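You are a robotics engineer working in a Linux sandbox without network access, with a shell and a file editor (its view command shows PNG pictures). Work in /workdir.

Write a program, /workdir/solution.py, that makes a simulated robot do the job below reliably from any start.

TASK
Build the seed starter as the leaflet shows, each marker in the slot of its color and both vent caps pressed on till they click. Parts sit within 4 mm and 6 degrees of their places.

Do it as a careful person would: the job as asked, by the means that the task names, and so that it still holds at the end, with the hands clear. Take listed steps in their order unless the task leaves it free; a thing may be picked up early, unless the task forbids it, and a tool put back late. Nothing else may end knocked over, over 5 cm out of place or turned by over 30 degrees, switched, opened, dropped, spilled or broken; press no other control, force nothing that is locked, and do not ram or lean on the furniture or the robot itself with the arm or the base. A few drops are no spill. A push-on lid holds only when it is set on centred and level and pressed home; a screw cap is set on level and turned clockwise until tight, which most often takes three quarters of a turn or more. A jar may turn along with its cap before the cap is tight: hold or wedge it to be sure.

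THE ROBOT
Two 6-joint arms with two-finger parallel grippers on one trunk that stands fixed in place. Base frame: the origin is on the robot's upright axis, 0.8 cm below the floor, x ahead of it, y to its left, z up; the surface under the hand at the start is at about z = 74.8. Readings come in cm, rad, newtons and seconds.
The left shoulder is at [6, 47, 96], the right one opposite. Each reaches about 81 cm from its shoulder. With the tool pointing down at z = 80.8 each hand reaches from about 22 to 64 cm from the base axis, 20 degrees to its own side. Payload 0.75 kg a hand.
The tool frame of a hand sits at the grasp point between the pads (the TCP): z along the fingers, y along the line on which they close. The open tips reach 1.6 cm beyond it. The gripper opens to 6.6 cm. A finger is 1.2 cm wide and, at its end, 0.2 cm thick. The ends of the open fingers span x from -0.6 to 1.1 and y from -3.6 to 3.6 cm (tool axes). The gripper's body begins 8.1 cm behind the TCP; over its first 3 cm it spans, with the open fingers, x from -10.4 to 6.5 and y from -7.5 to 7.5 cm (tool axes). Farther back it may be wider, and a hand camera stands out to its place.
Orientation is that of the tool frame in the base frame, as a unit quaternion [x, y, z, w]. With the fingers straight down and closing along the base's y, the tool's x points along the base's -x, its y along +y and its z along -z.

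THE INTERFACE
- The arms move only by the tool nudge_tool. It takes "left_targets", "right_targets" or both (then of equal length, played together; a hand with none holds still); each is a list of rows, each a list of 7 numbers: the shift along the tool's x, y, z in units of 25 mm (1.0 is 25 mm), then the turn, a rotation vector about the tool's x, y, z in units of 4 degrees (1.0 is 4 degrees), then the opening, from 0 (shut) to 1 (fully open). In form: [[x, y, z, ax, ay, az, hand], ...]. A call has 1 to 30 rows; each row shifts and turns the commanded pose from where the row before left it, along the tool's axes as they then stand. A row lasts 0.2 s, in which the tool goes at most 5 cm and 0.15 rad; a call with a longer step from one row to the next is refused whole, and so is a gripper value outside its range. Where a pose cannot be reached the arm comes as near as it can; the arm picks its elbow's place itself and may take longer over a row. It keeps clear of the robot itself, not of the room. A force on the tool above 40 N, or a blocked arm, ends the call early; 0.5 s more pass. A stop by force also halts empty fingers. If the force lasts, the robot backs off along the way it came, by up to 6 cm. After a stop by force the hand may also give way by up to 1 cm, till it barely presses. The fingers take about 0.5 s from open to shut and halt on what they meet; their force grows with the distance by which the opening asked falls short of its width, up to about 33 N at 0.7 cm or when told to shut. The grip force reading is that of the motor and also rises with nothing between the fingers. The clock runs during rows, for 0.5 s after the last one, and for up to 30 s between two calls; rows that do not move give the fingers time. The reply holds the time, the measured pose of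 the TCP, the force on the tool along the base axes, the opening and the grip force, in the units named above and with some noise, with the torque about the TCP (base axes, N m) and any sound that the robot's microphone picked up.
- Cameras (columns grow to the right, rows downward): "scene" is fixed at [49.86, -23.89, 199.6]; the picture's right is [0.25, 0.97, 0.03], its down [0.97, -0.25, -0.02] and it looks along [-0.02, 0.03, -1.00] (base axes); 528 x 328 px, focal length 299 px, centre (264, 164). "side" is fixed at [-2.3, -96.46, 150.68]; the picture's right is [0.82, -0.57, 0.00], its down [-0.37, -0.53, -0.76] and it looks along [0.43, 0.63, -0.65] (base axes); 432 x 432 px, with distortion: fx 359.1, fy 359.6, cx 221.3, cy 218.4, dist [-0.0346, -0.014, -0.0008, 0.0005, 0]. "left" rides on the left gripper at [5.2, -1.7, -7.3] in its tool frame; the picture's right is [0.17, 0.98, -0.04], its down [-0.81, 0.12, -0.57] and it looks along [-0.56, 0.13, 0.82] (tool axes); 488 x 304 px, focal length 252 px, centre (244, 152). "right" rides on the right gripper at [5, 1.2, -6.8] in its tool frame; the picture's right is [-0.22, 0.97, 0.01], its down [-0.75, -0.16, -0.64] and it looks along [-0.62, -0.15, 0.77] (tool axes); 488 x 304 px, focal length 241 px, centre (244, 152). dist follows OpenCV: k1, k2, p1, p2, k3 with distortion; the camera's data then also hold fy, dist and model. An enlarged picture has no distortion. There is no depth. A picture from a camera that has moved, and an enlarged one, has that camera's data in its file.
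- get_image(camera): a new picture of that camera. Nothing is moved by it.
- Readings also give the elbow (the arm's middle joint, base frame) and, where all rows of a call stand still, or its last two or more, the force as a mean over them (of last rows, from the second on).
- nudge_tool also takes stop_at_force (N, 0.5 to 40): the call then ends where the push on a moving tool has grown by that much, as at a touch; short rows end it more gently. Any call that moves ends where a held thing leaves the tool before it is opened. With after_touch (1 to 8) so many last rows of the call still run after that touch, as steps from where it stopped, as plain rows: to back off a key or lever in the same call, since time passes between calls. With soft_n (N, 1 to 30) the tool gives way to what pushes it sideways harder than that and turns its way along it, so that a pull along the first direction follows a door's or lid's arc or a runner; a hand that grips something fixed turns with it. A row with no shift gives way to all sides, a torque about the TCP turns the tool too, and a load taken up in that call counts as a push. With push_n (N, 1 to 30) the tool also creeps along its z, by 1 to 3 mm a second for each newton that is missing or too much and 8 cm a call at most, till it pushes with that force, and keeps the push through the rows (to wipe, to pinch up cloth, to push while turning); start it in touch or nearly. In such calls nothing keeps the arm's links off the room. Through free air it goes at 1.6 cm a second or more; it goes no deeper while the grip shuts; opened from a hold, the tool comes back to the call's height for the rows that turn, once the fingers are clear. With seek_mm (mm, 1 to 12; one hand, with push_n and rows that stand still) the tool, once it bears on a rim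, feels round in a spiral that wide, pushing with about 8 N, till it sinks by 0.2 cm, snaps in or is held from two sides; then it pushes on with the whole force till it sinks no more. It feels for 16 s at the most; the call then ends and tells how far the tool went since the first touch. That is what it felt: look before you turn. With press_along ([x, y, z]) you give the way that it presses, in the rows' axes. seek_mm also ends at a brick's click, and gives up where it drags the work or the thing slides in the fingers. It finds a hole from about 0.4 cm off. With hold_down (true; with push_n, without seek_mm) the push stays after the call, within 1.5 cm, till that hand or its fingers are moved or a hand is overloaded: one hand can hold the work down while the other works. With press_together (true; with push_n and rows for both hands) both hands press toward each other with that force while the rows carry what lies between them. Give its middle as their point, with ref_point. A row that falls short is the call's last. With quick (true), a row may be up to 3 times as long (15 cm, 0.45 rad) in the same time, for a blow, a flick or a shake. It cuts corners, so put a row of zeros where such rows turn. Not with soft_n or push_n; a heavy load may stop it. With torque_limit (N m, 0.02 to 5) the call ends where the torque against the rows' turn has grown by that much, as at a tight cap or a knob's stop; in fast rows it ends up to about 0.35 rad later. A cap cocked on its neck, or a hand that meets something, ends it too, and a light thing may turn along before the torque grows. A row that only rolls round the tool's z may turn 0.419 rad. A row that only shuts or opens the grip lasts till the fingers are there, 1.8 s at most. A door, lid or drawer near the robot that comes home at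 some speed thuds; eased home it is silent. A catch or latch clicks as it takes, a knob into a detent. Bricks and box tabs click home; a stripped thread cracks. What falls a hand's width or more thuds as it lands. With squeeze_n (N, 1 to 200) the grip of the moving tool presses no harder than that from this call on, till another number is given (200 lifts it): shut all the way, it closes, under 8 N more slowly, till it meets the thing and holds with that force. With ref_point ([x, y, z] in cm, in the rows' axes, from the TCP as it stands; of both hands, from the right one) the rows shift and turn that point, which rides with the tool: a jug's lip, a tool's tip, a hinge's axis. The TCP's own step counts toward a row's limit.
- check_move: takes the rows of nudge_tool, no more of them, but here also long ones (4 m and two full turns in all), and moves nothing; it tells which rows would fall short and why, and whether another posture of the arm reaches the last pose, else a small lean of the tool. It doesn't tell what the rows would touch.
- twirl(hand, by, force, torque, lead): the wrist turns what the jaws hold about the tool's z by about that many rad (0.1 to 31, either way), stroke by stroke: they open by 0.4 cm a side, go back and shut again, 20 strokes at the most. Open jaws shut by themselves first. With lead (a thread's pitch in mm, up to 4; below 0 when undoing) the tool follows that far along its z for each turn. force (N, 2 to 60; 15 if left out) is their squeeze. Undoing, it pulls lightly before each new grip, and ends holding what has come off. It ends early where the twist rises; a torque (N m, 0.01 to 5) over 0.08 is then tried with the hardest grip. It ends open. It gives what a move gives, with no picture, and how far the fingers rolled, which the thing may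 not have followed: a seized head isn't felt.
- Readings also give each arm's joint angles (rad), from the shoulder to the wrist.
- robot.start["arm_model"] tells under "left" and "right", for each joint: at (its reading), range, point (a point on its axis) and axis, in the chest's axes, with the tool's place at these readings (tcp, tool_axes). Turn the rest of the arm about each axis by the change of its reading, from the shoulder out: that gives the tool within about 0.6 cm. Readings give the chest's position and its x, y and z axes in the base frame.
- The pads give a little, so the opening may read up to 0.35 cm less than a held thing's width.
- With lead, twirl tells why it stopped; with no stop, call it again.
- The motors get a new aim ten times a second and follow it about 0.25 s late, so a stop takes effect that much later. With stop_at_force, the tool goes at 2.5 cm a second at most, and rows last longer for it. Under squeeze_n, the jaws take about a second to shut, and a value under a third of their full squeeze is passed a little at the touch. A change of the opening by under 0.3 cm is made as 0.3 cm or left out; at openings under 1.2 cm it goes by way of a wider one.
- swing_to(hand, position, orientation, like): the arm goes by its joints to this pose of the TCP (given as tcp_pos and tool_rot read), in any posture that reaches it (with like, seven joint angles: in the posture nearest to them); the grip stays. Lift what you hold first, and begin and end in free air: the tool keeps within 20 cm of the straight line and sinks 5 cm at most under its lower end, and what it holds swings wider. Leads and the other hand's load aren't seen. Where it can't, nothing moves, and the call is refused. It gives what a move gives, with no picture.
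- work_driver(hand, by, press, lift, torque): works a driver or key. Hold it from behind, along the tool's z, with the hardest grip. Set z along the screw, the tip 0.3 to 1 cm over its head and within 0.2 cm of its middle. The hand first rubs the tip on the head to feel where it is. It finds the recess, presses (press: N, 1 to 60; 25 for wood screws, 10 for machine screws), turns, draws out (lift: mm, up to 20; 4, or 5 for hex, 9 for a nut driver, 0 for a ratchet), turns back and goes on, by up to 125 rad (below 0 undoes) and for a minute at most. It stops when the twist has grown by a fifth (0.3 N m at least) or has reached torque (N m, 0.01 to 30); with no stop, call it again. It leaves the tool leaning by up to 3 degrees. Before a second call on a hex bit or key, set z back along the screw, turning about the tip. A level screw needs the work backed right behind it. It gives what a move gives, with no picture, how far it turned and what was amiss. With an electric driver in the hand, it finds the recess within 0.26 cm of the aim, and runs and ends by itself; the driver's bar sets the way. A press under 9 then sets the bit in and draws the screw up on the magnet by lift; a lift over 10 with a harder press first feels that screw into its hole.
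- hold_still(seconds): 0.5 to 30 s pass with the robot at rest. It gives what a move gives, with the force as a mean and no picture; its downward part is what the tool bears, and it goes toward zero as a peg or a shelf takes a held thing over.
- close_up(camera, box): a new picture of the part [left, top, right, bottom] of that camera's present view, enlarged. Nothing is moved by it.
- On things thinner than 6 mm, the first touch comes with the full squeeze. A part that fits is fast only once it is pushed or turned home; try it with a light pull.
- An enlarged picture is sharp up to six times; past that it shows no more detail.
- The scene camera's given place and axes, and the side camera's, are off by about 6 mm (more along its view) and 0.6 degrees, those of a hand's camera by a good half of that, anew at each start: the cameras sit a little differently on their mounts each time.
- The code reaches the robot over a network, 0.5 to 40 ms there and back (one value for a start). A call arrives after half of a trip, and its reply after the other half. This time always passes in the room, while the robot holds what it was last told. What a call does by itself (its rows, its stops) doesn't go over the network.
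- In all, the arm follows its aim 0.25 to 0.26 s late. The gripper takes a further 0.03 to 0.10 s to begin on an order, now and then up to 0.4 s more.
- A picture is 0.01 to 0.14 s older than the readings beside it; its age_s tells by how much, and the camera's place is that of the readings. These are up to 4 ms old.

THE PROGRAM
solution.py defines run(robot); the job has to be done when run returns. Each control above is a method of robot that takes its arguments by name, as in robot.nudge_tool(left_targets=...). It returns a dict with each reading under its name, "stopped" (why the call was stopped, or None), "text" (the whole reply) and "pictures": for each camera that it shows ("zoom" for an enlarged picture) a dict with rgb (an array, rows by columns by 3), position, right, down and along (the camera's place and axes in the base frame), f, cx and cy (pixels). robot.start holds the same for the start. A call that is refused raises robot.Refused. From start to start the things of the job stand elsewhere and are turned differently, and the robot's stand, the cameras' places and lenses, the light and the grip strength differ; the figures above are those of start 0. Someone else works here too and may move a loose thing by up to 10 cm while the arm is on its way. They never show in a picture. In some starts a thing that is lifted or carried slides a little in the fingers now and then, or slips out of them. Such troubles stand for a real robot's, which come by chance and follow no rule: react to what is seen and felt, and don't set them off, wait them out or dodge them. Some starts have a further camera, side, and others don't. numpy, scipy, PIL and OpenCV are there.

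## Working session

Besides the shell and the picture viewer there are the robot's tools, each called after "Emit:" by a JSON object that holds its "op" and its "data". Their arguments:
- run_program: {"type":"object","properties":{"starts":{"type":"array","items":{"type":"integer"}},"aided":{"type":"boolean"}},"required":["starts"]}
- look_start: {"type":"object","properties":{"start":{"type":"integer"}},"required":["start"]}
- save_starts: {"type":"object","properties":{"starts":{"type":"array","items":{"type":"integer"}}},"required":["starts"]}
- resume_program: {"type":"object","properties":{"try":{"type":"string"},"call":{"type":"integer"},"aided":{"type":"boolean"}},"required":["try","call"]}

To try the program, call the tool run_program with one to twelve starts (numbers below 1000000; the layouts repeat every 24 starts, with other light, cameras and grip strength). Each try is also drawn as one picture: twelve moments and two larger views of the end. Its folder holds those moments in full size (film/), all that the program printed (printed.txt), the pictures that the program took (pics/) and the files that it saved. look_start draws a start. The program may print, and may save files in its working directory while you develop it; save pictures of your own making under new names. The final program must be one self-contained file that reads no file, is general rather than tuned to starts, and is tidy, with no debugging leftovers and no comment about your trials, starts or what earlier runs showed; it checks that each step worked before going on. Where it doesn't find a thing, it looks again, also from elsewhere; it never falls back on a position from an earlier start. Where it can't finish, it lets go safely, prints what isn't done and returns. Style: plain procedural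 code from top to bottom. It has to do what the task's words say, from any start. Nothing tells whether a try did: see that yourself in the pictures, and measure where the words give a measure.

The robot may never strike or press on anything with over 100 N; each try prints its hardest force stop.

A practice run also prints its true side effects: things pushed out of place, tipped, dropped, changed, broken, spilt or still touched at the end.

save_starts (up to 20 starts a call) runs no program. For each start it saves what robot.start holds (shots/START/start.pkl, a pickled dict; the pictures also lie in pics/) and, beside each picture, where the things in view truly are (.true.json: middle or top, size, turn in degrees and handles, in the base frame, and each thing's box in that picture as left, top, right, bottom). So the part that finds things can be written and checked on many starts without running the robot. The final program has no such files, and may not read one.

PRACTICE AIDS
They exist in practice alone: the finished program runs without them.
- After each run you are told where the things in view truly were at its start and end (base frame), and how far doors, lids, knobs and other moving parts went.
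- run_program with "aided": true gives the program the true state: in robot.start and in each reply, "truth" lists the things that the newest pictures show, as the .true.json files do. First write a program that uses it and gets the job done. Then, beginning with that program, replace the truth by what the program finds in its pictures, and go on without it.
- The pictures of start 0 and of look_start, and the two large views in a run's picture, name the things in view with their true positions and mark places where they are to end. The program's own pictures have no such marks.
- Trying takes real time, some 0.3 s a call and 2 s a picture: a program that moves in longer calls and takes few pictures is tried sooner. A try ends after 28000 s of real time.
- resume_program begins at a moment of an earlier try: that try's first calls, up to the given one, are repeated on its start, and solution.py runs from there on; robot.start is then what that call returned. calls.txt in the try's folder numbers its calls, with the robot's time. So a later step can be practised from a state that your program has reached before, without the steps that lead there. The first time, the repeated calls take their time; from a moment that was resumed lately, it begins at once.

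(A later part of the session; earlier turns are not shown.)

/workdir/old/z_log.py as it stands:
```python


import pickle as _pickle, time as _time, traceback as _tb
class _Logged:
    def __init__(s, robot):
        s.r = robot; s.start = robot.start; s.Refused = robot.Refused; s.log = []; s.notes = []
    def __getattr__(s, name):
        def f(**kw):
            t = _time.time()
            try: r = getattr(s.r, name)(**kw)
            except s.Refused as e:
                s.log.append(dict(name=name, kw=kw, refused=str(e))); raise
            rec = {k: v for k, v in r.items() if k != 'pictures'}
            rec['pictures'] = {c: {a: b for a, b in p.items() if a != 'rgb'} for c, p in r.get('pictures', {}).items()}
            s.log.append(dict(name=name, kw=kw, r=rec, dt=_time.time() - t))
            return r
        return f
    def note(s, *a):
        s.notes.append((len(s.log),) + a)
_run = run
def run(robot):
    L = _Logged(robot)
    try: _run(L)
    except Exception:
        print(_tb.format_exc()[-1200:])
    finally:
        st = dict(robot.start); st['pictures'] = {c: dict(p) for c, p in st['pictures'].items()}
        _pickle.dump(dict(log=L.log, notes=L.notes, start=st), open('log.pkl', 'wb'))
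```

```bash
cd /workdir && cat src/d_survey.py src/f_travel.py src/g_look.py
```

```text
# ---------------------------------------------------------------- finding everything from above

CORNER, EXTENT, DOTS = np.array([12.0, -86.0]), (80, 156), 10
HUE_ANGLES = {"red": 0.05, "orange": 1.0, "yellow": 1.75, "lime": 3.05, "blue": -2.2, "pink": -1.2}


def top_view(tiles, table):
    """Join pictures taken from one place into one that looks straight down, with DOTS pixels to a cm of the table."""
    eye = tiles[0]["place"][:3, 3]
    x, y = np.mgrid[:EXTENT[0] * DOTS, :EXTENT[1] * DOTS].astype(np.float32) / DOTS
    ground = np.dstack([x + CORNER[0], y + CORNER[1], np.full_like(x, table)])
    rgb = np.zeros(ground.shape, np.float32)
    for tile in tiles:
        pixels = project(tile, ground)
        shown = within(tile, pixels, 0)
        rgb[shown] = sample(tile["rgb"], pixels)[shown]
    cy, cx = 0.5 + DOTS * (eye[:2] - CORNER)
    return make_picture({"rgb": rgb, "position": eye, "right": (0, 1, 0), "down": (1, 0, 0), "along": -UP,
                         "f": DOTS * (eye[2] - table), "cx": cx, "cy": cy})


def patches(mask, least_area):
    contours = cv2.findContours(mask, cv2.RETR_EXTERNAL, cv2.CHAIN_APPROX_SIMPLE)[0]
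    return [contour for contour in contours if cv2.contourArea(contour) > least_area * DOTS ** 2]


def contrast_maps(view):
    """How much paler, darker and greener than the table each pixel is, and where the table is."""
    hue = view["hue"]
    middle = (slice(23 * DOTS, 56 * DOTS, 4), slice(30 * DOTS, 125 * DOTS, 4))
    wood = np.median(hue[middle][view["rgb"][middle].min(-1) > 0], axis=0)
    toward_white = np.array([0, -0.05]) - wood[:2]
    pale = (hue[..., :2] - wood[:2]) @ np.float32(toward_white / (toward_white @ toward_white))
    dark = wood[2] - hue[..., 2]
    plain = (abs(pale + 0.2) < 0.65) & (abs(hue[..., 0] - wood[0]) < 0.13) & (abs(dark) < 0.25)
    plain = cv2.morphologyEx(plain.astype(np.uint8), cv2.MORPH_OPEN, np.ones((9, 9)))
    top = np.vstack(patches(plain, 40))
    view["table"] = cv2.dilate(cv2.fillConvexPoly(np.zeros_like(plain), cv2.convexHull(top), 1), np.ones((41, 41))) > 0
    view["dark"], view["plain"] = dark, plain
    view["paper"] = (pale > 0.4) & (dark < 0.1)
    view["pale"] = (0.7 * pale.clip(0, 1) * np.clip(3 - 10 * dark, 0, 1) + (3 * (cv2.blur(dark, (45, 45)) - dark)).clip(-0.1, 0.3))
    view["green"] = np.clip(2.5 * (min(wood[0] - 0.1, -0.03) - hue[..., 0]), 0, 1)
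    view["clay"] = np.maximum(4 * (hue[..., 0] - wood[0] - 0.1), 4 * dark * (hue[..., 0] > wood[0] - 0.08)).clip(0, 1)


def peaks(image, allowed, radius, count):
    """Pixels at which blobs of about this radius stand out most."""
    small = cv2.resize(image.astype(np.float32), None, fx=0.5, fy=0.5, interpolation=cv2.INTER_AREA)
    spots = cv2.GaussianBlur(small, (0, 0), 0.3 * radius * DOTS) - cv2.GaussianBlur(small, (0, 0), 0.8 * radius * DOTS)
    rows, columns = np.nonzero((spots == cv2.dilate(spots, np.ones((11, 11)))) & allowed[::2, ::2] & (spots > 0.02))
    return (2.0 * np.c_[columns, rows] + 0.5)[np.argsort(-spots[rows, columns])[:count]]


def covered(view, lumps, T):
    mask = np.zeros(view["rgb"].shape[:2], np.uint8)
    for corners in lumps:
        cv2.fillConvexPoly(mask, cv2.convexHull(np.int32(project(view, carry(T, corners)).round())), 1)
    return mask


def frame_guesses(world, view, kind):
    """Rough poses and sizes: the reservoir shows as a frame with one big hole, the deck as one with six small ones."""
    least, most, number = (180, 330, 1) if kind == "reservoir" else (10, 22, 6)
    guesses = []
    for level in (0.1, 0.15, 0.22, 0.3):
        frame = view["dark"] + (kind == "reservoir") * view["green"] / 2 > level
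        contours, tree = cv2.findContours(np.uint8(frame), cv2.RETR_CCOMP, cv2.CHAIN_APPROX_SIMPLE)
        holes = [(tree[0, k, 3], contour) for k, contour in enumerate(contours)
                 if tree[0, k, 3] >= 0 and least < cv2.contourArea(contour) / DOTS ** 2 < most]
        for _, group in itertools.groupby(holes, key=lambda hole: hole[0]):
            group = [contour for _, contour in group]
            if abs(len(group) - number) <= 1:
                a, b, c, _ = ray_hit(view, cv2.boxPoints(cv2.minAreaRect(np.vstack(group))), world["table"])
                along = max(b - a, c - b, key=size)
                if 15.5 < size(along) < 21.5:
                    guesses.append((flat(*(a + c) / 2, np.arctan2(along[1], along[0])), size(along) / 18.7))
    return guesses


def find_scale(world, view):
    """The size of the parts: a model of the wrong size fits the reservoir only above or below the table."""
    best, height = (0, None), view["place"][2, 3]
    for guess, scale in frame_guesses(world, view, "reservoir"):
        found = locate([view], moved(reservoir_shape(), np.eye(4), scale), guess, (3, 3, 5, 0.002, 0.002, 0.1))
        if found["share"] > 0.4:
            best = max(best, (found["count"], scale * (height - world["table"]) / (height - found["pose"][2, 3])))
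    return best[1]


def find_frame(world, view, thing):
    shape = shape_of(world, thing)
    finds = [locate([view], shape, guess @ swivel(turn), (1, 1, 0.3, 0.002, 0.002, 0.1), 1.5, np.arange(-0.09, 0.1, 0.03))
             for guess, _ in frame_guesses(world, view, thing["kind"]) for turn in (0, np.pi)]
    return max((found for found in finds if found["share"] > 0.4), key=lambda found: found["count"], default=None)


def find_dome(world, view, free):
    shape, lid = shape_of(world, {"kind": "dome"}), 9 * world["scale"]
    finds = [locate([view], shape, flat(*ray_hit(view, pixel, world["table"] + lid) - lid * UP), (1, 1, 0.2, 0.002, 0.002, 9),
                    2.6, np.arange(-1.6, 1.6, 0.04)) for pixel in peaks(view["green"] * free, free, 1.3, 8)]
    return max((found for found in finds if found["share"] > 0.5), key=lambda found: found["count"], default=None)


def find_leaflet(world, view, free):
    """Corners of the leaflet as they show on the table."""
    paper = cv2.morphologyEx(np.uint8(view["paper"] & free), cv2.MORPH_OPEN, np.ones((5, 5)))
    ahead = project(view, np.array([76, -10, world["table"]])).tolist()
    sheet = max(patches(paper, 80), key=lambda patch: cv2.pointPolygonTest(patch, ahead, True), default=None)
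    return None if sheet is None else ray_hit(view, cv2.convexHull(sheet)[:, 0], world["table"])


def colour_maps(view, colours):
    """For each marker colour, how far each pixel stands out from its surroundings toward that hue."""
    change = (view["hue"] - colour_space(cv2.medianBlur(view["rgb"].astype(np.uint8), 41)))[..., :2]
    angle, strength = np.arctan2(change[..., 1], change[..., 0]), size(change)
    strength = strength ** 2 / (strength ** 2 + 0.25 ** 2)
    return {colour: np.float32(strength * np.exp(-(wrap(angle - HUE_ANGLES[colour]) / 0.6) ** 2)) for colour in colours}


def find_rack(world, view, free, colours):
    """The pose of the rack, and the number of the holder in which each colour stands, if it is there."""
    scale = world["scale"]
    level = world["table"] + (RACK_FLOOR + 4.5) * scale
    maps = {colour: cv2.blur(cv2.dilate(image * free, np.ones((5, 5))), (3, 3)) for colour, image in colour_maps(view, colours).items()}
    anchors = [ray_hit(view, pixel, level) for colour in colours for pixel in peaks(maps[colour], free, 1.0, 2)]
    best_score, best = 0.0, None
    for anchor, yaw, holder in itertools.product(anchors, np.arange(0, np.pi, 0.025), range(6)):
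        along = np.array([np.cos(yaw), np.sin(yaw), 0]) * scale
        steps = (np.arange(6)[:, None] - holder) * RACK_PITCH + np.linspace(-1.4, 1.4, 7)
        pixels = project(view, anchor + steps[..., None] * along)
        fits = np.sqrt([abs(sample(maps[colour], pixels).mean(1)) for colour in colours])
        rows, holders = linear_sum_assignment(-fits)
        if fits[rows, holders].sum() > best_score:
            best_score = fits[rows, holders].sum()
            middle = anchor + (2.5 - holder) * RACK_PITCH * along
            best = flat(*middle[:2], world["table"], yaw), {colours[r]: (h, fits[r, h]) for r, h in zip(rows, holders)}
    return best


def find_small(world, view, free, image, things, radius):
    """Try each kind of thing, in each way that it can rest, on the blobs of an image. Best finds first."""
    finds = []
    free = free & (cv2.blur(np.float32(view["plain"]), (121, 121)) > 0.2)
    for pixel in np.vstack([peaks(image, free, share * radius, 25) for share in (0.8, 0.45)]):
        if any(found["score"] > 0.5 and found["mask"][int(pixel[1]), int(pixel[0])] for found in finds):
            continue
        tries = []
        for thing in things:
            shape = shape_of(world, thing)
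            for rest in RESTS[thing["kind"]]:
                rest, lying = sized(world, rest), tilt_of(rest) > 1
                middle = carry(rest, LUMPS[thing["kind"]][0])[:, 2].max() / 2
                spot = flat(*ray_hit(view, pixel, world["table"] + middle) - middle * UP)
                found = locate([view], shape, spot @ rest, (1, 1, 0.05, 0.002, 0.002, 9 if lying else 0.002), radius,
                               np.arange(0, 6.2, 0.26) if lying else (0.0,), pivot=spot)
                inner = covered(view, [part["corners"] for part in shape], found["pose"])
                near = cv2.dilate(inner, np.ones((11, 11)))
                contrast = max(0.0, 0.05 + cv2.mean(image, inner)[0] - cv2.mean(image, near - inner)[0])
                on_table = 0.1 + cv2.mean(view["plain"], cv2.dilate(near, np.ones((41, 41))) - near)[0]
                score = found["share"] * (contrast * on_table) ** 0.2 * (0.85 if lying else 1)
                tries.append(dict(thing, pose=found["pose"], score=score, mask=inner))
        finds.append(max(tries, key=lambda found: found["score"]))
    kept, taken = [], np.zeros(image.shape, np.uint8)
    for found in sorted(finds, key=lambda found: -found["score"]):
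        mask = found.pop("mask")
        if found["score"] > 0.3 and cv2.mean(taken, mask)[0] < 0.4:
            kept.append(found)
            taken |= mask
    return kept


# ---------------------------------------------------------------- getting about


def hand_points(world, arm):
    """The outer points of a hand and of what it holds, in the tool's frame."""
    points = [HAND_BODY, finger_points(jaw_width(arm)), finger_points(max(jaw_width(arm), arm["opening"]))]
    if arm["load"]:
        points += [carry(arm["hold"], lump * world["scale"] * [share, share, 1])
                   for lump in LUMPS[arm["load"]["kind"]] for share in (1, 0.75, 0.5, 0.25)]
    return np.vstack(points)


def cross_over(world, arm, goal):
    """Rise, swing across above everything and come down at the goal, keeping a load low and over the table."""
    heights, points = height_maps(world)[2], hand_points(world, arm)
    arc = tool_at(arm, np.linspace(arm["q"], angles_for(arm, goal, LOWEST[2]), 50))
    inward = (arm["shoulder"] - arc[:, :3, 3]) * [1, 1, 0] * np.sin(np.linspace(0, np.pi, len(arc)))[:, None]
    ways = []
    for tuck in (0, 0.07, 0.15, 0.25, 0.35, -0.1, -0.25, -0.5):
        way = arc.copy()
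        way[:, :3, 3] += tuck * inward
        spare = np.minimum(headroom(heights, way, points), trunk_room(way))
        floor = min((way[:, 2, 3] - spare).max() + 2, world["table"] + 36)
        way[:, 2, 3] = np.maximum(way[:, 2, 3], floor)
        exposed = 1 - map_value(world["top"], way[:, :3, 3]).mean() if arm["load"] else 0
        ways.append((floor + 15 * abs(tuck) + 30 * exposed + 40 * np.isinf(strain(arm, way)).mean(), way))
    way = min(ways, key=lambda option: option[0])[1]
    stride = 3 if arm["load"] else 4.2
    return follow(arm, paced(arm, line(arc[0], way[0]), stride) + paced(arm, way, stride) + paced(arm, line(way[-1], goal), 2.5))


def step_over(world, arm, goal):
    """Go straight to a goal that is about above or below the tool, else across."""
    tool = tool_at(arm)
    near = size((goal - tool)[:2, 3]) + 8 * size(turn_of(inv(tool) @ goal)) < 2.2
    return glide(arm, goal, stride=1.2) if near else cross_over(world, arm, goal)


def park(world, arm):
    """Fold an arm between the shoulders, where it hides nothing from the scene camera."""
    sign = np.sign(arm["shoulder"][1])
    for _ in range(2):
        if not arm["parked"]:
            arm["parked"] = cross_over(world, arm, hand_pose(arm["shoulder"] * [1, 1, 0] + [0, -25 * sign, 102], -sign * np.pi / 2))


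def travel(world, arm, goal):
    for other in world["arms"]:
        if other is not arm:
            park(world, other)
    return cross_over(world, arm, goal)


# ---------------------------------------------------------------- looking

AMOUNTS = {"leg": 4, "pot": 6, "cap": 2}
LARGE = ("reservoir", "deck", "dome")


def close_up(world, camera, picture, pixel, zoom):
    span = np.array(picture["rgb"].shape[1::-1]) / zoom
    corner = np.clip(pixel - span / 2, 0, span * (zoom - 1))
    reply = world["robot"].close_up(camera=camera, box=[*corner.tolist(), *(corner + span).tolist()])
    return dict(make_picture(reply["pictures"]["zoom"]), place=picture["place"])


def overview(world):
    """A sharp picture of the whole table from above, with both arms out of the way."""
    for arm in world["arms"]:
        park(world, arm)
    scene = world["scene"]
    zoom = DOTS * (scene["place"][2, 3] - world["table"]) / scene["f"]
    stride = 0.98 * np.array(scene["rgb"].shape[1::-1]) / zoom
    ground = np.insert(CORNER + np.mgrid[2:EXTENT[0] - 6:2, 2:EXTENT[1] - 2:2].reshape(2, -1).T, 2, world["table"], axis=1)
    pixels = project(scene, ground)
    pixels = pixels[within(scene, pixels, 0)]
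    cells = np.unique((pixels - pixels.min(0)) // stride, axis=0)
    view = top_view([close_up(world, "scene", scene, pixels.min(0) + (cell + 0.5) * stride, zoom) for cell in cells], world["table"])
    contrast_maps(view)
    return view


def built_on(world, host):
    """Everything that is built into a part, directly or not."""
    return [thing for child in world["things"] if child.get("host") is host for thing in [child] + built_on(world, child)]


def showing(world, thing):
    """The shape of what shows of a part that is in its seat."""
    sunk = SEATS[thing["kind"]][3] if thing["kind"] in ("leg", "pot", "marker") else 0
    return above(shape_of(world, thing), sunk * world["scale"])


def hide_built(world, picture, host):
    for thing in built_on(world, host):
        hide(picture, showing(world, thing), pose_of(thing))


def forget(world, thing):
    world["things"] = [other for other in world["things"] if other is not thing]


def accounted(world, kind):
    return all_of(world, kind) + [arm["load"] for arm in world["arms"] if arm["load"] and arm["load"]["kind"] == kind]


def uncovered(world, view):
    mask = np.zeros(view["rgb"].shape[:2], np.uint8)
    for thing in world["things"] + world["decoys"]:
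        mask |= covered(view, [np.vstack(LUMPS[thing["kind"]]) * world["scale"]], pose_of(thing))
    return cv2.dilate(mask, np.ones((5, 5))) == 0


def recheck(world, view, thing, radius=0.8):
    """Look from above for a thing near where it is believed to be."""
    T = pose_of(thing)
    upright = thing["kind"] not in LARGE and tilt_of(T) < 0.5
    view = dict(view, screens=list(view["screens"]))
    if radius < 2:
        hide_built(world, view, thing)
    found = locate([view], shape_of(world, thing), T, (radius, radius, 0.05, 0.002, 0.002, 0.002 if upright else radius / 8), radius,
                   (0.0,) if upright else np.arange(-2 * round(radius), 2 * round(radius) + 1) * 0.03, pivot=pose(T[:3, 3]))
    if found["share"] > 0.45:
        put(thing, found["pose"])
    return found["share"] > 0.45


def survey_large(world, view):
    for kind in LARGE:
        if not accounted(world, kind):
            thing = {"kind": kind}
            found = find_dome(world, view, uncovered(world, view)) if kind == "dome" else find_frame(world, view, thing)
            if found:
                world["things"].append(dict(thing, pose=found["pose"]))


def survey_small(world, view, free, kinds, image, radius):
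    lacking = {kind: AMOUNTS[kind] - len(accounted(world, kind)) for kind in kinds}
    if any(lacking.values()):
        finds = find_small(world, view, free & uncovered(world, view), image, [{"kind": kind} for kind in kinds if lacking[kind]], radius)
        for kind in kinds:
            world["things"] += [found for found in finds if found["kind"] == kind][:lacking[kind]]


def survey_markers(world, view, free):
    colours = [colour for colour in COLOURS if colour not in [thing["colour"] for thing in accounted(world, "marker")]]
    found = colours and find_rack(world, view, free & uncovered(dict(world, things=all_of(world, *LARGE, *AMOUNTS)), view), colours)
    if found:
        rack, holders = found
        if not all_of(world, "rack"):
            world["things"].append({"kind": "rack", "pose": rack})
        for colour, (holder, _) in holders.items():
            world["things"].append({"kind": "marker", "colour": colour, "pose": rack @ sized(world, flat((holder - 2.5) * RACK_PITCH, 0, RACK_FLOOR))})


def survey(world, view=None):
    """Bring the places of all things up to date, and look for those that are missing."""
    view = view or overview(world)
    stack = [thing for thing in all_of(world, *LARGE) if thing.get("host") or built_on(world, thing)]
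    if stack:
        top = max(stack, key=lambda thing: LARGE.index(thing["kind"]))
        if not recheck(world, view, top):
            recheck(world, view, top, 12)
    for thing in loose(world, *LARGE, *AMOUNTS, "marker"):
        if not built_on(world, thing) and (thing["kind"] == "marker" or not recheck(world, view, thing)):
            forget(world, thing)
    survey_large(world, view)
    free = view["table"].copy()
    leaflet = find_leaflet(world, view, free & uncovered(world, view))
    if leaflet is not None:
        free &= covered(view, [leaflet], np.eye(4)) == 0
    survey_small(world, view, free, ["pot"], view["clay"], 2.5)
    survey_markers(world, view, free)
    survey_small(world, view, free, ["leg", "cap"], view["pale"], 1.2)
    map_room(world, leaflet)


def look_down(world, arm, point):
    """An enlarged picture by the scene camera around a point at which this arm works."""
    scene = world["scene"]
    picture = close_up(world, "scene", scene, project(scene, point), len(scene["rgb"]) * size(point - scene["place"][:3, 3]) / scene["f"] / 36)
    elbow = pose(arm["shoulder"]) @ swivel(arm["q"][0]) @ swivel(arm["q"][1], 1) @ pose(arm["links"][0] * UP)
    hide(picture, [piece(block(3.5, 3.5, [-arm["links"][0], 4]), None)], elbow)
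    hide(picture, [piece(block(3.5, 3.5, [-4, arm["links"][1] + 4]), None)], elbow @ swivel(arm["q"][2], 1))
    hide(picture, [piece(HAND_BODY, None)] + finger_shape(arm["width"], 7.5), tool_at(arm))
    return picture


def mount_camera(arm):
    """Learn how the camera sits on the hand from where the fingers show in its picture."""
    data = arm["robot"].start["pictures"][arm["side"]]
    picture = make_picture(dict(data, rgb=np.maximum(data["rgb"], 0.55 * np.percentile(data["rgb"], 80))))
    arm["bracket"] = picture["place"] = inv(forward(arm, arm["q"])) @ picture["read"]
    finds = [fit([picture], finger_shape(arm["width"]), pose(shift), (0.4, 0.4, 0.4, 0.006, 0.006, 0.006), (12, 6, 3, 2), np.eye(4))
             for shift in itertools.product((-0.5, 0, 0.5), repeat=3)]
    arm["mount"] = inv(max(finds, key=lambda found: found["count"] * found["share"])["pose"]) @ arm["bracket"]


def look(world, arm, detail=None):
    """A picture by a hand's camera and, around a point of interest, an enlarged one."""
    pictures = [make_picture(world["robot"].get_image(camera=arm["side"])["pictures"][arm["side"]])]
    arm["q"] = inverse(arm, pictures[0]["read"] @ inv(arm["bracket"]))
    pictures[0]["place"] = tool_at(arm) @ arm["mount"]
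    if detail is not None:
        pictures.append(close_up(world, arm["side"], pictures[0], project(pictures[0], detail), 2.5))
    for picture in pictures:
        hide(picture, finger_shape(jaw_width(arm), 7.5), tool_at(arm))
    return pictures
```

```bash
cd /workdir && cat src/e_plan.py src/h_calib.py src/z_log.py
```

```text
# ---------------------------------------------------------------- planning grips and paths

# For each kind of part, in the leaflet's order: what takes it, where, at what height, and how deep it goes in.
SEATS = {
    "leg": ("reservoir", SOCKETS, 0.3, 1.5), "deck": ("reservoir", [(0, 0)], 4.35, 1.2),
    "pot": ("deck", HOLES, -3.87, 4.37), "marker": ("deck", SLOTS, 0.5, 1.18),
    "dome": ("deck", [(0, 0)], 0.5, 0.6), "cap": ("dome", RINGS, 7.25, 0.8),
}
APPROACH = {kind: (5.6 if kind == "dome" else seat[3]) + 2 for kind, seat in SEATS.items()}
PINCH = np.array([0.3, 0.0, 0.9])
HOVER = pose(-4.5 * UP)
KNUCKLES = np.array([(0, 2.3, -9), (0, -2.3, -9)])
LEANS = np.arange(-6, 10) * 0.125
RELAY_COST = 2.0
MAP_CORNER, MAP_CELLS, CELL = np.array([-30.0, -100.0]), (650, 950), 0.2
HAND_BODY = np.array([(x, y, -7.9) for x in (-1.9, 0, 1.9) for y in np.linspace(-7.5, 7.5, 9)]
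                     + [(x, y, -9.6) for x in (-10.5, -8.5, -6.5, -4) for y in (-2.3, 0, 2.3)]
                     + [(x, y, z) for x in (4, 6.2) for y in (-2.5, 0, 2.5) for z in (-6.8, -9)]
                     + [(x, y, z) for x in (-2.6, 0, 2.6) for y in (-5, -2.5, 0, 2.5, 5) for z in (-5.5,)]
                     + [(x, y, z) for x in (-3, 3) for y in (-3, 3) for z in (-14, -20)])


def pose_of(thing):
    return pose_of(thing["host"]) @ thing["seat"] if thing.get("host") else thing["pose"]


def put(thing, T):
    """Note where a thing is; whatever it is built into goes with it."""
    if thing.get("host"):
        put(thing["host"], T @ inv(thing["seat"]))
    else:
        thing["pose"] = T


def all_of(world, *kinds):
    return [thing for thing in world["things"] if thing["kind"] in kinds]


def loose(world, *kinds):
    return [thing for thing in all_of(world, *kinds) if not thing.get("host")]


def seat_poses(world, kind):
    _, places, height, _ = SEATS[kind]
    return [sized(world, flat(x, y, height)) for x, y in places]


def suits(thing, number):
    return thing["kind"] != "marker" or thing["colour"] == COLOURS[number]


def symmetries(kind):
    return swivel(np.arange(24) * np.pi / 12 if kind in ("leg", "pot", "cap") else np.array([0, np.pi]))


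def grips_for(world, kind):
    """Ways to hold a part. Each lists tool poses in the part's frame that are alike by the part's symmetry."""
    crosswise = np.pi / 2
    holds = {  # where the pads pinch, turn of the hand, width between the pads, drawback
        "leg": [((0, 0, 3.25), 0, 1.4, 0)], "pot": [((0, 0, 5.7), 0, 5.0, 0)], "cap": [((0, 0, 1.0), 0, 3.2, 0)],
        "marker": [((0, 0, 4.6), 0, 0.3, 0)],
        "deck": [((0, 0, 1.7), 0, 0.8, 0), ((0, 0, 1.7), crosswise, 5.0, 0.6)],
        "dome": [((0, 0, 8.4), 0, 1.5, 0), ((0, 0, 8.4), crosswise, 4.3, 0.5)],
        "reservoir": [((x, 9.1, 1.9), 0, 0.6, abs(x) / 25) for x in (-9, -4.5, 0, 4.5, 9)]
        + [((12.6, y, 1.9), crosswise, 0.6, abs(y) / 25) for y in (-6.5, 0, 6.5)],
    }[kind]
    best_view = {"leg": 0.3, "marker": 0.2, "cap": 0.2}.get(kind, 0.1)
    grips = []
    for (point, yaw, width, drawback), lean in itertools.product(holds, LEANS):
        grip = hand_pose(np.multiply(point, world["scale"]), yaw, lean) @ pose(-PINCH)
        blind = kind in ("leg", "marker") and lean < 0
        grips.append({"poses": symmetries(kind) @ grip, "width": width * world["scale"],
                      "cost": drawback + blind + (6 if kind == "marker" else 2.5) * (lean - best_view) ** 2})
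    return grips


def map_cells(points):
    return ((points[..., :2] - MAP_CORNER) / CELL).round().astype(np.int32).clip(0, np.array(MAP_CELLS, np.int32) - 1)


def map_value(grid, points):
    cells = map_cells(points)
    return grid[cells[..., 0], cells[..., 1]]


def paint(grid, corners, value):
    return cv2.fillConvexPoly(grid, cv2.convexHull(map_cells(corners)[:, ::-1].copy()), float(value))


def widened(grid, reach):
    return cv2.dilate(grid, cv2.getStructuringElement(cv2.MORPH_ELLIPSE, (2 * round(reach / CELL) + 1,) * 2))


def lumps_of(world, thing):
    return [carry(pose_of(thing), lump * world["scale"]) for lump in LUMPS[thing["kind"]]]


def map_room(world, leaflet):
    """Heights of what is fixed, and the part of the table that the things standing on it prove to be there."""
    corners = np.vstack([lump for thing in world["things"] for lump in lumps_of(world, thing)])
    world["top"] = widened(paint(np.zeros(MAP_CELLS, np.uint8), corners, 1), 0.6)
    trunk = block(20, 59, [83.5], x=-5)
    room = paint(np.full(MAP_CELLS, world["table"], np.float32), trunk, 83.5)
    if leaflet is not None:
        a, b, c, _ = cv2.boxPoints(cv2.minAreaRect(np.float32(leaflet[:, :2])))
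        back = max([unit(b - a), unit(a - b), unit(c - b), unit(b - c)], key=lambda way: way[0])
        depth = (np.moveaxis(np.indices(MAP_CELLS), 0, -1) * CELL + MAP_CORNER) @ back - (leaflet[:, :2] @ back).min()
        sheet = paint(np.zeros(MAP_CELLS, np.uint8), np.vstack([leaflet[:, :2], leaflet[:, :2] + 25 * back]), 1)
        room += np.float32(sheet * np.clip(1.2 * depth, 0, 25))
    open_air = paint(np.ones(MAP_CELLS, np.uint8), np.vstack([corners, trunk]), 0)
    room[cv2.distanceTransform(open_air, cv2.DIST_L2, 3) * CELL > 10] = 130
    world["room"] = room


def height_maps(world, without=None):
    """Heights of everything, widened a little for the fingers, and more and more for the hand."""
    heights = np.zeros(MAP_CELLS, np.float32)
    lumps = [lump for thing in world["things"] if thing is not without for lump in lumps_of(world, thing)]
    for lump in sorted(lumps, key=lambda lump: lump[:, 2].max()):
        paint(heights, lump, lump[:, 2].max())
    return [widened(np.maximum(heights, world["room"]), reach) for reach in (0.2, 0.7, 1.4)]


def headroom(heights, poses, points):
    points = carry_all(poses, points)
    return (points[..., 2] - map_value(heights, points)).min(-1)


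def finger_points(opening):
    shares = np.array([0, 0.12, 0.25, 0.4, 0.6, 0.8, 1])[:, None, None]
    return np.vstack([((1 - shares) * part["corners"][:4] + shares * part["corners"][4:]).reshape(-1, 3) for part in finger_shape(opening)])


def trunk_room(poses):
    """How far the hand is above the margin that the robot keeps around its trunk."""
    knuckles = carry_all(poses, KNUCKLES)
    return np.where(knuckles[..., 0] < 22.6, knuckles[..., 2] - 92, np.inf).min(-1)


def strain(arm, poses):
    """How awkward tool poses are for an arm; endless where it cannot take them."""
    q = angles_for(arm, poses)
    room = np.minimum(q - LOWEST, HIGHEST - q)
    cost = 6 * (np.clip(0.35 - room, 0, None) ** 2).sum(-1) + 0.05 * q[..., 3] ** 2 + 0.02 * q[..., 5] ** 2 + 1.5 * burden(q)[..., 3] ** 2
    return np.where((room.min(-1) < 0) | (trunk_room(poses) < 0), np.inf, cost)


def hand_cost(arm, maps, poses, opening, lift):
    """Cost of working at these tool poses with the jaws so far open, and of lifting from them."""
    cost = np.maximum.reduce([strain(arm, poses), strain(arm, poses @ HOVER), strain(arm, raised(poses, lift))])
    able = np.isfinite(cost)
    if able.any():
        fingers = finger_points(min(opening, FULL_OPENING))
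        clear = (headroom(maps[0], poses[able], fingers) > 0.05) & (headroom(maps[2], poses[able], HAND_BODY) > 0.5)
        tight = (headroom(maps[1], poses[able], fingers) < 0.05) * 0.5 + (headroom(maps[2], poses[able], fingers) < 0.05) * 0.15
        cost[able] += np.where(clear, tight, np.inf)
    return cost


def cost_table(world, maps, grips, places, slack, lift):
    """Costs by place, arm, grip and pose of that grip."""
    return np.stack([np.stack([hand_cost(arm, maps, np.array(places)[:, None] @ grip["poses"], grip["width"] + slack, lift)
                               + grip["cost"] / 2 for grip in grips], 1) for arm in world["arms"]], 1)


def best_transfer(world, thing, grips, start, end, place):
    """The cheapest arm and grip for taking a thing to a place, given the cost tables of both ends."""
    total = start.min(-1) + end.min(-1)
    a, g = np.unravel_index(total.argmin(), total.shape)
    return {"cost": total[a, g], "thing": thing, "arm": world["arms"][a], "grip": grips[g]["poses"][start[a, g].argmin()],
            "width": grips[g]["width"], "place": place}


def free_spots(world, thing, maps):
    """Poses in which a thing can stand on the table with room around it."""
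    large = thing["kind"] in ("deck", "dome")
    x, y, yaw = np.meshgrid(np.arange(20, 70, 3.0), np.arange(-70, 60, 3.0), np.arange(0, 3.1, 0.26) if large else 0)
    spots = flat(x.ravel(), y.ravel(), world["table"], yaw.ravel())
    half = LUMPS[thing["kind"]][0].max(0) * world["scale"] + (0 if large else 0.8)
    under = carry_all(spots, np.array([(u, v, 0) for u in np.linspace(-1, 1, 13) for v in np.linspace(-1, 1, 9)]) * half)
    vacant = (maps[2] < world["table"] + 0.2) & (world["top"] > 0) & (world["reserved"] == 0)
    return spots[map_value(vacant, under).all(-1)]


def plan_relay(world, thing, places):
    """Plan to stand a thing on a free spot from which some arm can take it to one of the places."""
    maps, grips = height_maps(world, thing), grips_for(world, thing["kind"])
    spots = free_spots(world, thing, maps)
    if not len(spots):
        return {"cost": np.inf}
    way = size(spots[:, :2, 3] - pose_of(thing)[:2, 3]) + size(spots[:, :2, 3] - np.mean(places, 0)[:2, 3])
    nearest = np.argsort(way)[:150]
    start = cost_table(world, maps, grips, [pose_of(thing)], 1.8, 3)[0]
    end = cost_table(world, maps, grips, places, 0.8, APPROACH[thing["kind"]]).min((0, -1))
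    between = cost_table(world, maps, grips, spots[nearest], 1.8, 3)
    total = (start.min(-1) + between.min(-1)).min((1, 2)) + (end + between.min(-1)).min((1, 2)) + way[nearest] / 60
    plan = best_transfer(world, thing, grips, start, between[total.argmin()], spots[nearest[total.argmin()]])
    return dict(plan, cost=total.min() + RELAY_COST, number=None)


def plan_next(world, kind, numbers):
    """Plan the next move toward filling the seats with these numbers."""
    host, grips = all_of(world, SEATS[kind][0])[0], grips_for(world, kind)
    places = [pose_of(host) @ seat_poses(world, kind)[number] for number in numbers]
    plans = []
    for thing in loose(world, kind):
        maps = height_maps(world, thing)
        start = cost_table(world, maps, grips, [pose_of(thing)], 1.8, 3)[0]
        ends = cost_table(world, maps, grips, places, 0.8, APPROACH[kind])
        plans.append([dict(best_transfer(world, thing, grips, start, end, place), number=number)
                      for number, end, place in zip(numbers, ends, places)])
    costs = [[min(plan["cost"], 2 * RELAY_COST) if suits(plan["thing"], plan["number"]) else 99 for plan in row] for row in plans]
    matched = [plans[row][column] for row, column in zip(*linear_sum_assignment(costs)) if costs[row][column] < 99] if plans else []
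    for plan in sorted(matched, key=lambda plan: (plan["cost"] > 2 * RELAY_COST, plan["arm"]["parked"], -plan["cost"])):
        if plan["cost"] > 2 * RELAY_COST:
            plan = min(plan, plan_relay(world, plan["thing"], [places[numbers.index(plan["number"])]]), key=lambda plan: plan["cost"])
        if np.isfinite(plan["cost"]):
            return plan
    return None


def reach_cost(arm, wrists):
    """A quick stand-in for strain that goes by the wrist's distance alone."""
    spare = sum(arm["links"][:2]) - size(wrists - arm["shoulder"])
    return np.where(spare < 1.8, np.inf, np.clip(1 - spare / 6, 0, 1) ** 2)


def building_cost(world, sites):
    """How hard the whole job would be with the reservoir at each of these sites."""
    total, frames = np.zeros(len(sites)), {"reservoir": sites}
    for kind, (host, *_) in SEATS.items():
        grips, seats, things = grips_for(world, kind), seat_poses(world, kind), loose(world, kind)
        frames[kind] = frames[host] @ seats[0]
        ends = np.zeros((len(sites), len(seats), 2, len(grips)))
        for (n, seat), (a, arm), (g, grip) in itertools.product(enumerate(seats), enumerate(world["arms"]), enumerate(grips)):
            wrists = (raised(seat, APPROACH[kind]) @ grip["poses"] @ pose(-arm["links"][2] * UP))[:, :3, 3]
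            ends[:, n, a, g] = reach_cost(arm, carry_all(frames[host], wrists)).min(-1) + grip["cost"] / 2
        detour = ends.min((2, 3)) + {"marker": 30, "deck": 12, "dome": 8}.get(kind, RELAY_COST)
        costs = np.zeros((len(sites), len(things), len(seats)))
        for row, thing in enumerate(things):
            start = cost_table(world, height_maps(world, thing), grips, [pose_of(thing)], 1.8, 3)[0].min(-1)
            costs[:, row] = np.minimum((ends + start).min((2, 3)), detour).clip(0, 40)
            costs[:, row, [not suits(thing, number) for number in range(len(seats))]] = 99
        total += [table[linear_sum_assignment(table)].sum() for table in costs]
    return total


def plan_site(world):
    """Where to slide the reservoir so that the arms reach all its seats, and the small things in the way."""
    reservoir, half = all_of(world, "reservoir")[0], np.array([13.0, 9.5]) * world["scale"]
    x, y, yaw = np.meshgrid(np.arange(-24, 7, 1.5), np.arange(-18, 19, 1.5), np.arange(-7, 8) * 0.2)
    moves = np.c_[x.ravel(), y.ravel(), yaw.ravel()]
    here = np.r_[reservoir["pose"][:2, 3], yaw_of(reservoir["pose"])]
    ways = here + np.linspace(0, 1, 9)[:, None] * moves[:, None]
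    ways = flat(ways[..., 0], ways[..., 1], world["table"], ways[..., 2])
    cost = size(moves * [1, 1, 15]) / 25 + moves.any(1) * 1.5
    cost[moves.any(1) & ~map_value(world["top"], carry_all(ways[:, -1], block(*half - 1.5, [0]))).all(-1)] = np.inf
    ways, cost = ways[np.isfinite(cost)], cost[np.isfinite(cost)]
    others, backward, blocks = [thing for thing in world["things"] if thing is not reservoir and not thing.get("host")], inv(ways), []
    for thing in others:
        beyond = abs(carry_all(backward, lumps_of(world, thing)[0])[..., :2]) - half + 1
        gaps = size(beyond.clip(0)).min(-1) - 1
        blocks.append(gaps.min(1) < min(1.3, gaps[0, 0] - 0.1))
        cost += np.where(blocks[-1], RELAY_COST if thing["kind"] in ("leg", "pot", "cap") else np.inf, 0)
    able = np.flatnonzero(np.isfinite(cost))
    cost[able] += building_cost(world, ways[able, -1])
    grips = grips_for(world, "reservoir")
    for index in np.argsort(cost)[:min(len(able), 60)]:
        if np.allclose(ways[index, 0], ways[index, -1]):
            break
        staying = [thing for thing, blocked in zip(others, blocks) if not blocked[index]]
        table = cost_table(world, height_maps(dict(world, things=staying)), grips, ways[index], 1.8, 1).max(0)
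        a, g, k = np.unravel_index(table.argmin(), table.shape)
        if table.min() < 2:
            return {"thing": reservoir, "arm": world["arms"][a], "grip": grips[g]["poses"][k], "width": grips[g]["width"],
                    "way": ways[index], "blocking": [thing for thing, blocked in zip(others, blocks) if blocked[index]]}
    return None


# ---------------------------------------------------------------- learning the errors of arms and cameras

TABLE_GUESS = 74.8
SCENE_DOUBT = np.array([0.5, 0.5, 0.9, 0.008, 0.008, 0.008, 1.5])


def dropped(eye, seen, height):
    """The level pose at this height that lies on the same ray from the eye as the pose seen."""
    ray = eye[:3, :3] @ seen[:3, 3]
    return flat(*eye[:3, 3] + ray * (height - eye[2, 3]) / ray[2], yaw_of(eye @ seen))


def calibrate(world, sightings):
    """Fit the errors of the arms and of the scene camera, the table's height and the parts' size to the sightings."""
    scene, doubt = world["scene"], np.r_[ARM_DOUBT, ARM_DOUBT, SCENE_DOUBT]
    from_above = inv(scene["place"])
    yardstick = from_above @ all_of(world, "reservoir")[0]["pose"]

    def unpack(x):
        *arm_errors, rest = np.split(x * doubt, [len(ARM_DOUBT), 2 * len(ARM_DOUBT)])
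        eye, table = scene["read"] @ pose(rest[:3], rest[3:6]), TABLE_GUESS + rest[6]
        distances = [size((dropped(*view[:1], yardstick, view[1]) - view[0])[:3, 3]) for view in ((eye, table), (scene["place"], world["table"]))]
        return arm_errors, eye, table, world["scale"] * distances[0] / distances[1]

    def misfit(x):
        arm_errors, eye, table, scale = unpack(x)
        misses = [x]
        for arm, errors in zip(world["arms"], arm_errors):
            own = [sighting for sighting in sightings if sighting["arm"] is arm]
            if own:
                cameras = tool_at(arm, np.array([sighting["q"] for sighting in own]), errors) @ arm["mount"]
                expected = inv(cameras) @ [dropped(eye, from_above @ sighting["thing"]["pose"], table) for sighting in own]
                expected[:, :3, 3] *= [[sighting["scale"] / scale] for sighting in own]
                miss = twist(expected @ inv([sighting["seen"] for sighting in own]))
                miss = np.einsum("nij,nj->ni", [sighting["trust"] for sighting in own], miss)
                misses.append((miss / (1 + (size(miss) / 6) ** 2)[:, None] ** 0.25).ravel())
        return np.concatenate(misses)

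    world["errors"] = least_squares(misfit, world["errors"], ftol=1e-3, max_nfev=15).x
    arm_errors, eye, table, scale = unpack(world["errors"])
    for arm, errors in zip(world["arms"], arm_errors):
        arm["errors"] = errors
    for thing in world["things"]:
        foot = flat(*thing["pose"][:2, 3], world["table"])
        thing["pose"] = dropped(eye, from_above @ foot, table) @ inv(foot) @ thing["pose"]
    scene["place"], world["table"], world["scale"] = eye, table, scale


def viewpoints(world, arm, count):
    """Poses, as unlike as can be, from which the hand's camera has one of the large parts in view."""
    heights = np.maximum(widened(height_maps(world)[2], 2), world["table"] + 8)
    options = []
    for thing, yaw, lean, distance in itertools.product(all_of(world, *LARGE), np.arange(0, 6.2, 0.52), (-0.35, 0, 0.35, 0.7), (23, 31)):
        T = hand_pose(thing["pose"][:3, 3] + (thing["kind"] == "dome") * 4 * UP, yaw, lean)
        T = T @ pose(-carry(arm["mount"], distance * unit([0, -0.25, 1])))
        if strain(arm, T) < 0.9 and headroom(heights, T, hand_points(world, arm)) > 3:
            options.append((thing, T))
    if not options:
        return []
    spots = angles_for(arm, np.array([T for _, T in options])) * [3, 2.5, 1.5, 0.8, 1, 0.35]
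    order = [size(spots - np.median(spots, axis=0)).argmin()]
    while len(order) < min(count, len(options)):
        order.append(size(spots[:, None] - spots[order]).min(1).argmax())
    for k in range(1, len(order)):
        order[k:] = sorted(order[k:], key=lambda index: size((spots[index] - spots[order[k - 1]]) * [1, 1, 1, 1, 1, 3]))
    return [options[index] for index in order]


def sight(world, arm, thing, radius):
    """Measure a large part with the hand's camera, for the calibration."""
    pictures, shape = look(world, arm), shape_of(world, thing)
    slack = (5, 5, 5, 0.2, 0.2, 0.3)
    found = locate(pictures, shape, thing["pose"], slack, radius, np.linspace(-0.05, 0.05, 2 * round(radius) + 1) * radius)
    found = locate(pictures, shape, found["pose"], slack)
    if found["share"] < 0.55 or found["count"] < 80:
        return None
    seen = inv(pictures[0]["place"]) @ found["pose"]
    turn = seen[:3, :3]
    lever = np.block([[turn, np.cross(seen[:3, 3], turn.T).T], [0 * turn, turn]])
    scatter = lever @ inv(found["weight"] + np.eye(6)) @ lever.T + np.diag(np.repeat([0.05, 0.002], 3) ** 2)
    return {"arm": arm, "q": arm["q"], "thing": thing, "seen": seen, "scale": world["scale"], "trust": np.linalg.cholesky(inv(scatter)).T}


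def get_bearings(world):
    """Find the parts, then show the large ones to both hands until the arms' errors are known."""
    for arm in world["arms"]:
        mount_camera(arm)
        measure_play(arm)
    for _ in range(3):
        view = overview(world)
        world["scale"] = find_scale(world, view)
        if world["scale"]:
            break
    else:
        return False
    survey(world, view)
    sightings = []
    for _ in range(3):
        lacking = [arm for arm in world["arms"] if sum(sighting["arm"] is arm for sighting in sightings) < 6]
        if not lacking:
            break
        for arm in lacking:
            for thing, T in viewpoints(world, arm, 9):
                if travel(world, arm, T):
                    sighting = sight(world, arm, thing, 2 if sum(other["arm"] is arm for other in sightings) > 3 else 5)
                    if sighting:
                        sightings.append(sighting)
                        calibrate(world, sightings)
        survey(world)
        sightings = [sighting for sighting in sightings if any(sighting["thing"] is thing for thing in world["things"])]
        calibrate(world, sightings)
    return bool(sightings)




import pickle as _pickle, time as _time, traceback as _tb, sys as _sys
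np.set_printoptions(precision=2, suppress=True, linewidth=200)
_G = {}
class _Logged:
    def __init__(s, robot):
        s.r = robot; s.start = dict(robot.start, **_G.get('start', {})); s.Refused = robot.Refused; s.log = []; s.notes = []; s.fits = []; s.lines = []; s.worlds = []
    def __getattr__(s, name):
        def f(**kw):
            t = _time.time()
            try: r = getattr(s.r, name)(**kw)
            except s.Refused as e:
                s.log.append(dict(name=name, kw=kw, refused=str(e))); _say('REFUSED', e); raise
            rec = {k: v for k, v in r.items() if k != 'pictures'}
            rec['pictures'] = {c: {a: b for a, b in p.items() if a != 'rgb'} for c, p in r.get('pictures', {}).items()}
            s.log.append(dict(name=name, kw=kw, r=rec, dt=_time.time() - t))
            for p in r.get('pictures', {}).values(): p['id'] = len(s.log)
            if name == 'nudge_tool':
                odd = [l for l in r['text'].split('\n') if not l.startswith(('clock', 'left_', 'right_', 'chest', 'left joints', 'right joints', 'stops so'))]
                if odd: _say('  TEXT', ' | '.join(odd).replace('tool went since the first touch', '').replace('stopped in row ', 'stop ').replace(' and bears again, or is held from two sides', '')[:200])
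            return r
        return f
def _say(*a):
    L = _G['L']; L.lines.append('%d %s' % (len(L.log), ' '.join(('%.2f' % x) if isinstance(x, (float, np.floating)) else ' '.join(str(x).split()).replace('[ ', '[').replace(' ]', ']') if isinstance(x, np.ndarray) else str(x) for x in a)))
def _wrap(name):
    def deco(g):
        if name in globals():
            f = globals()[name]
            globals()[name] = lambda *a, **k: g(f, *a, **k)
    return deco
@_wrap('make_picture')
def _(f, data): return dict(f(data), id=data.get('id'))
@_wrap('locate')
def _(f, pictures, shape, T, *a, **k):
    r = f(pictures, shape, T, *a, **k)
    if pictures[0].get('id'):
        who = _sys._getframe(2).f_code.co_name; L = _G['L']
        L.fits.append(dict(who=who, at=len(L.log), pics=[dict(id=p['id'], place=p['place'], screens=list(p['screens'])) for p in pictures], shape=shape, T=T, a=a, k=k, r=r))
        d = twist(inv(T) @ r['pose'])
        if not (who == 'inspect_load' and a[1] and size(twist(inv(L.fits[-2]['r']['pose']) @ r['pose'])) < .12): _say('    fit#%d' % (len(L.fits) - 1), who, r['share'], r['count'], d[:3], np.degrees(d[3:]).round(1))
    return r
def _snap(world):
    w = {k: v for k, v in world.items() if k not in ('robot', 'scene', 'room', 'top', 'reserved')}
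    w['arms'] = [{k: v for k, v in a.items() if k != 'robot'} for a in world['arms']]; w['eye'] = world['scene']['place']
    _G['L'].worlds.append((len(_G['L'].log), _pickle.dumps(w)))
def _name(t): return t.get('colour', t['kind'])
@_wrap('survey')
def _(f, world, *a):
    old = {id(t): (t, pose_of(t)[:3, 3].copy()) for t in world['things']}
    f(world, *a); _snap(world)
    new = [_name(t) + '(%.0f,%.0f%s)' % (*pose_of(t)[:2, 3], ' lying' * int(tilt_of(pose_of(t)) > .5)) for t in world['things'] if not any(_name(o) == _name(t) and size(p - pose_of(t)[:3, 3]) < .7 for o, p in old.values())]
    _say('SURVEY', len(world['things']), *(new if old else []))
@_wrap('least_squares')
def _(f, *a, **k):
    r = f(*a, **k); _G['ls'] = r; return r
@_wrap('get_bearings')
def _(f, world):
    _G['world'] = world
    r = f(world); n = len(world['errors'])
    _say('CAL table', world['table'], 'scale %.4f' % world['scale'], 'prior', size(world['errors']), 'tool', world['errors'][13:16], world['errors'][32:35], 'res', size(_G['ls'].fun[n:].reshape(-1, 6)).round().astype(int))
    return r
@_wrap('pick')
def _(f, world, plan):
    t = plan['thing']; _snap(world)
    _say('PICK', _name(t), plan['arm']['side'], pose_of(t)[:2, 3].round(), 'lean', np.pi - tilt_of(plan['grip']), 'w', plan['width'], 'to', plan.get('number'))
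    r = f(world, plan); _say(' picked' if r else ' PICK FAILED', 'width', plan['arm']['width']); return r
@_wrap('send')
def _(f, arm, aims, **k):
    r = f(arm, aims, **k); _G['L'].log[-1].update(aim=aims[-1], q=arm['q']); return r
for _n in ('place', 'set_down', 'slide', 'press_cap', 'confirm'):
    @_wrap(_n)
    def _(f, *a, _n=_n):
        r = f(*a); _say(' ' + _n, 'ok' if r else 'FAILED'); return r
_run = run
def run(robot):
    L = _G['L'] = _Logged(robot); t0 = _time.time()
    try: _run(L)
    except Exception:
        _say(_tb.format_exc()[-900:]); print(_tb.format_exc()[-500:])
    finally:
        _say('END real %.0f cpu %.0f' % (_time.time() - t0, _time.process_time()))
        if 'world' in _G: _snap(_G['world'])
        st = dict(L.start); st['pictures'] = {c: dict(p) for c, p in st['pictures'].items()}
        _pickle.dump(dict(log=L.log, notes=L.notes, fits=L.fits, worlds=L.worlds, start=st), open('log.pkl', 'wb'))
        open('trace.txt', 'w').write('\n'.join(L.lines) + '\n')
```

```bash
cd /workdir && ls runs | tail -8 && ./t 028_1 "PICK dome" 90
```

```text
025_start6
026_start1
026_start2
026_start6
027_start1
027_start2
027_start6
028_start1
386 PICK dome right [63 -38] lean .25 w 1.42 to 0
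388 fit#166 spot .98 169 [-.08 -.14 .29] [0 -.1 -.2]
390 fit#167 spot .98 131 [-.06 -.05 .03] [0 .1 .2]
394 picked width 1.44
396 fit#168 load .91 129 [.02 .02 .01] [0 .2 0]
398 fit#170 load .84 109 [.03 -.02 0] [-.2 0 -.1]
399 fit#172 above .69 50 [-.34 -.15 0] [0 0 .2]
399 fit#173 recheck .93 27 [.57 -.36 0] [0 0 .2]
401 near [-.32 -.34 -.38] [0 0 0]
402 close [-.46 -.63 .05]
403 bite [.22 -.51 .61] miss [.53 -.29 .06] [-7 -9 10]
404 TEXT the right : [-.19, -.09, -.34]
404 felt [.21 -.04 .29 .01 .01 .01] [-2 -1 9]
405 fit#174 load .87 106 [.34 -.04 .01] [-.3 -2.5 -.2]
405 seated [.51 -.08 .28 0 -.03 0]
410 fit#176 place .70 146 [.2 -.21 .17] [-.5 -.8 -.3]
410 place ok
419 SURVEY 22
419 PICK cap right [56 -19] lean .38 w 3.04 to 1
421 fit#177 spot .45 23 [-.1 -.08 -.04] [0 0 0]
424 fit#178 spot .71 42 [.29 .09 -.25] [-.1 .1 0]
428 picked width 2.82
430 fit#179 load .86 43 [-.05 -.04 .05] [-.9 1.9 0]
433 fit#181 load .72 129 [-.03 -.02 .03] [0 .4 0]
433 fit#183 hand .18 17 [.28 -.01 .12] [-.2 -.1 -1.3]
434 fit#184 recheck .71 44 [-.44 -.07 -.01] [0 0 .3]
437 fit#185 load .64 100 [0 -.02 0] [-.2 .2 0]
437 fit#187 hand .26 17 [1.26 .29 -.09] [0 -.1 -.7]
438 fit#188 recheck .74 43 [.04 -.02 0] [0 0 -.2]
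441 fit#189 load .64 115 [-.01 0 .01] [.3 -.3 0]
441 fit#191 hand .24 20 [.73 .06 .11] [0 -.1 -1.6]
442 fit#192 recheck .71 41 [-.02 .01 -.01] [0 0 0]
442 place FAILED
443 fit#193 load .66 33 [.01 0 0] [0 -.1 0]
445 fit#195 load .86 43 [0 .01 0] [.1 0 0]
450 set_down ok
459 SURVEY 22
459 PICK cap right [53 -16] lean .38 w 3.04 to 1
461 fit#197 spot .53 26 [.06 .05 -.09] [0 0 0]
464 fit#198 spot .79 46 [.2 .17 -.17] [-.1 .1 0]
466 picked width 2.79
468 fit#199 load .72 38 [.13 .07 .1] [-.6 1 0]
471 fit#201 load .61 105 [.01 -.02 -.01] [-.5 .1 .1]
471 fit#203 hand .12 12 [.74 .23 -.06] [-.1 -.1 -.6]
472 fit#204 recheck .79 48 [-.39 -.05 -.01] [0 0 .4]
475 fit#205 load .60 96 [.01 .01 -.02] [-.3 .2 0]
475 fit#207 hand .26 13 [1.1 .22 0] [-.1 0 -.4]
476 fit#208 recheck .79 48 [-.05 0 -.01] [0 0 -.1]
479 fit#209 load .69 117 [0 -.01 .01] [0 -.3 0]
479 fit#211 hand .22 14 [.82 .26 -.04] [-.1 -.1 -.8]
480 fit#212 recheck .78 47 [0 0 0] [0 0 0]
480 place FAILED
481 fit#213 load .69 37 [0 -.01 .01] [.1 -.2 0]
483 fit#215 load .80 43 [-.01 .01 .01] [.2 0 -.1]
488 set_down ok
497 SURVEY 22
497 PICK cap right [53 -16] lean .38 w 3.04 to 1
499 fit#217 spot .69 33 [.19 .1 -.2] [0 .1 0]
502 fit#218 spot .90 53 [.08 .1 -.09] [-.1 .1 0]
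504 picked width 2.82
506 fit#219 load .88 45 [-.04 -.01 .04] [-.6 1 0]
506 fit#220 load .87 46 [-.15 -.1 .14] [-1.2 1.7 0]
509 fit#221 load .75 139 [-.08 -.07 .05] [-.6 .9 .1]
509 fit#223 hand .38 18 [.28 .32 .15] [.2 -.2 2.2]
510 fit#224 recheck .82 51 [-.4 -.05 -.01] [0 0 .4]
513 fit#225 load .77 142 [-.02 -.01 .01] [.1 .1 0]
513 fit#227 hand .25 14 [1.11 .22 .03] [-.1 0 -.4]
514 fit#228 recheck .79 48 [-.06 0 0] [0 0 -.2]
517 fit#229 load .69 117 [-.02 -.02 .02] [-.2 .2 0]
517 fit#231 hand .15 9 [.81 .22 .02] [-.1 -.1 -.3]
518 fit#232 recheck .67 37 [.65 .02 0] [0 0 .4]
518 place FAILED
519 fit#233 load .67 37 [0 0 .01] [0 -.2 0]
521 fit#235 load .84 46 [-.01 0 0] [.1 -.1 0]
527 set_down ok
536 SURVEY 22
536 PICK cap right [53 -16] lean .38 w 3.04 to 1
538 fit#237 spot .52 25 [.17 .13 -.16] [0 0 0]
541 fit#238 spot .77 46 [.07 .07 -.13] [0 .1 0]
545 picked width 2.82
547 fit#239 load .86 43 [-.02 0 .05] [-.7 1.1 0]
550 fit#241 load .76 140 [-.07 -.06 .05] [-.4 .7 .1]
550 fit#243 hand .26 12 [.28 .11 .05] [.2 .1 -.2]
551 fit#244 recheck .81 50 [-.4 -.04 0] [0 0 .3]
554 fit#245 load .72 133 [-.03 -.03 .03] [0 .2 .1]
554 fit#247 hand .29 17 [.74 -.18 .03] [0 -.1 -1.7]
555 fit#248 recheck .77 47 [-.07 .01 0] [0 0 0]
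558 fit#249 load .68 126 [-.01 -.01 .01] [.1 -.1 0]
558 fit#251 hand .15 7 [.55 .28 0] [-.2 .1 -1]
559 fit#252 recheck .53 27 [.32 .02 0] [0 0 1.3]
```

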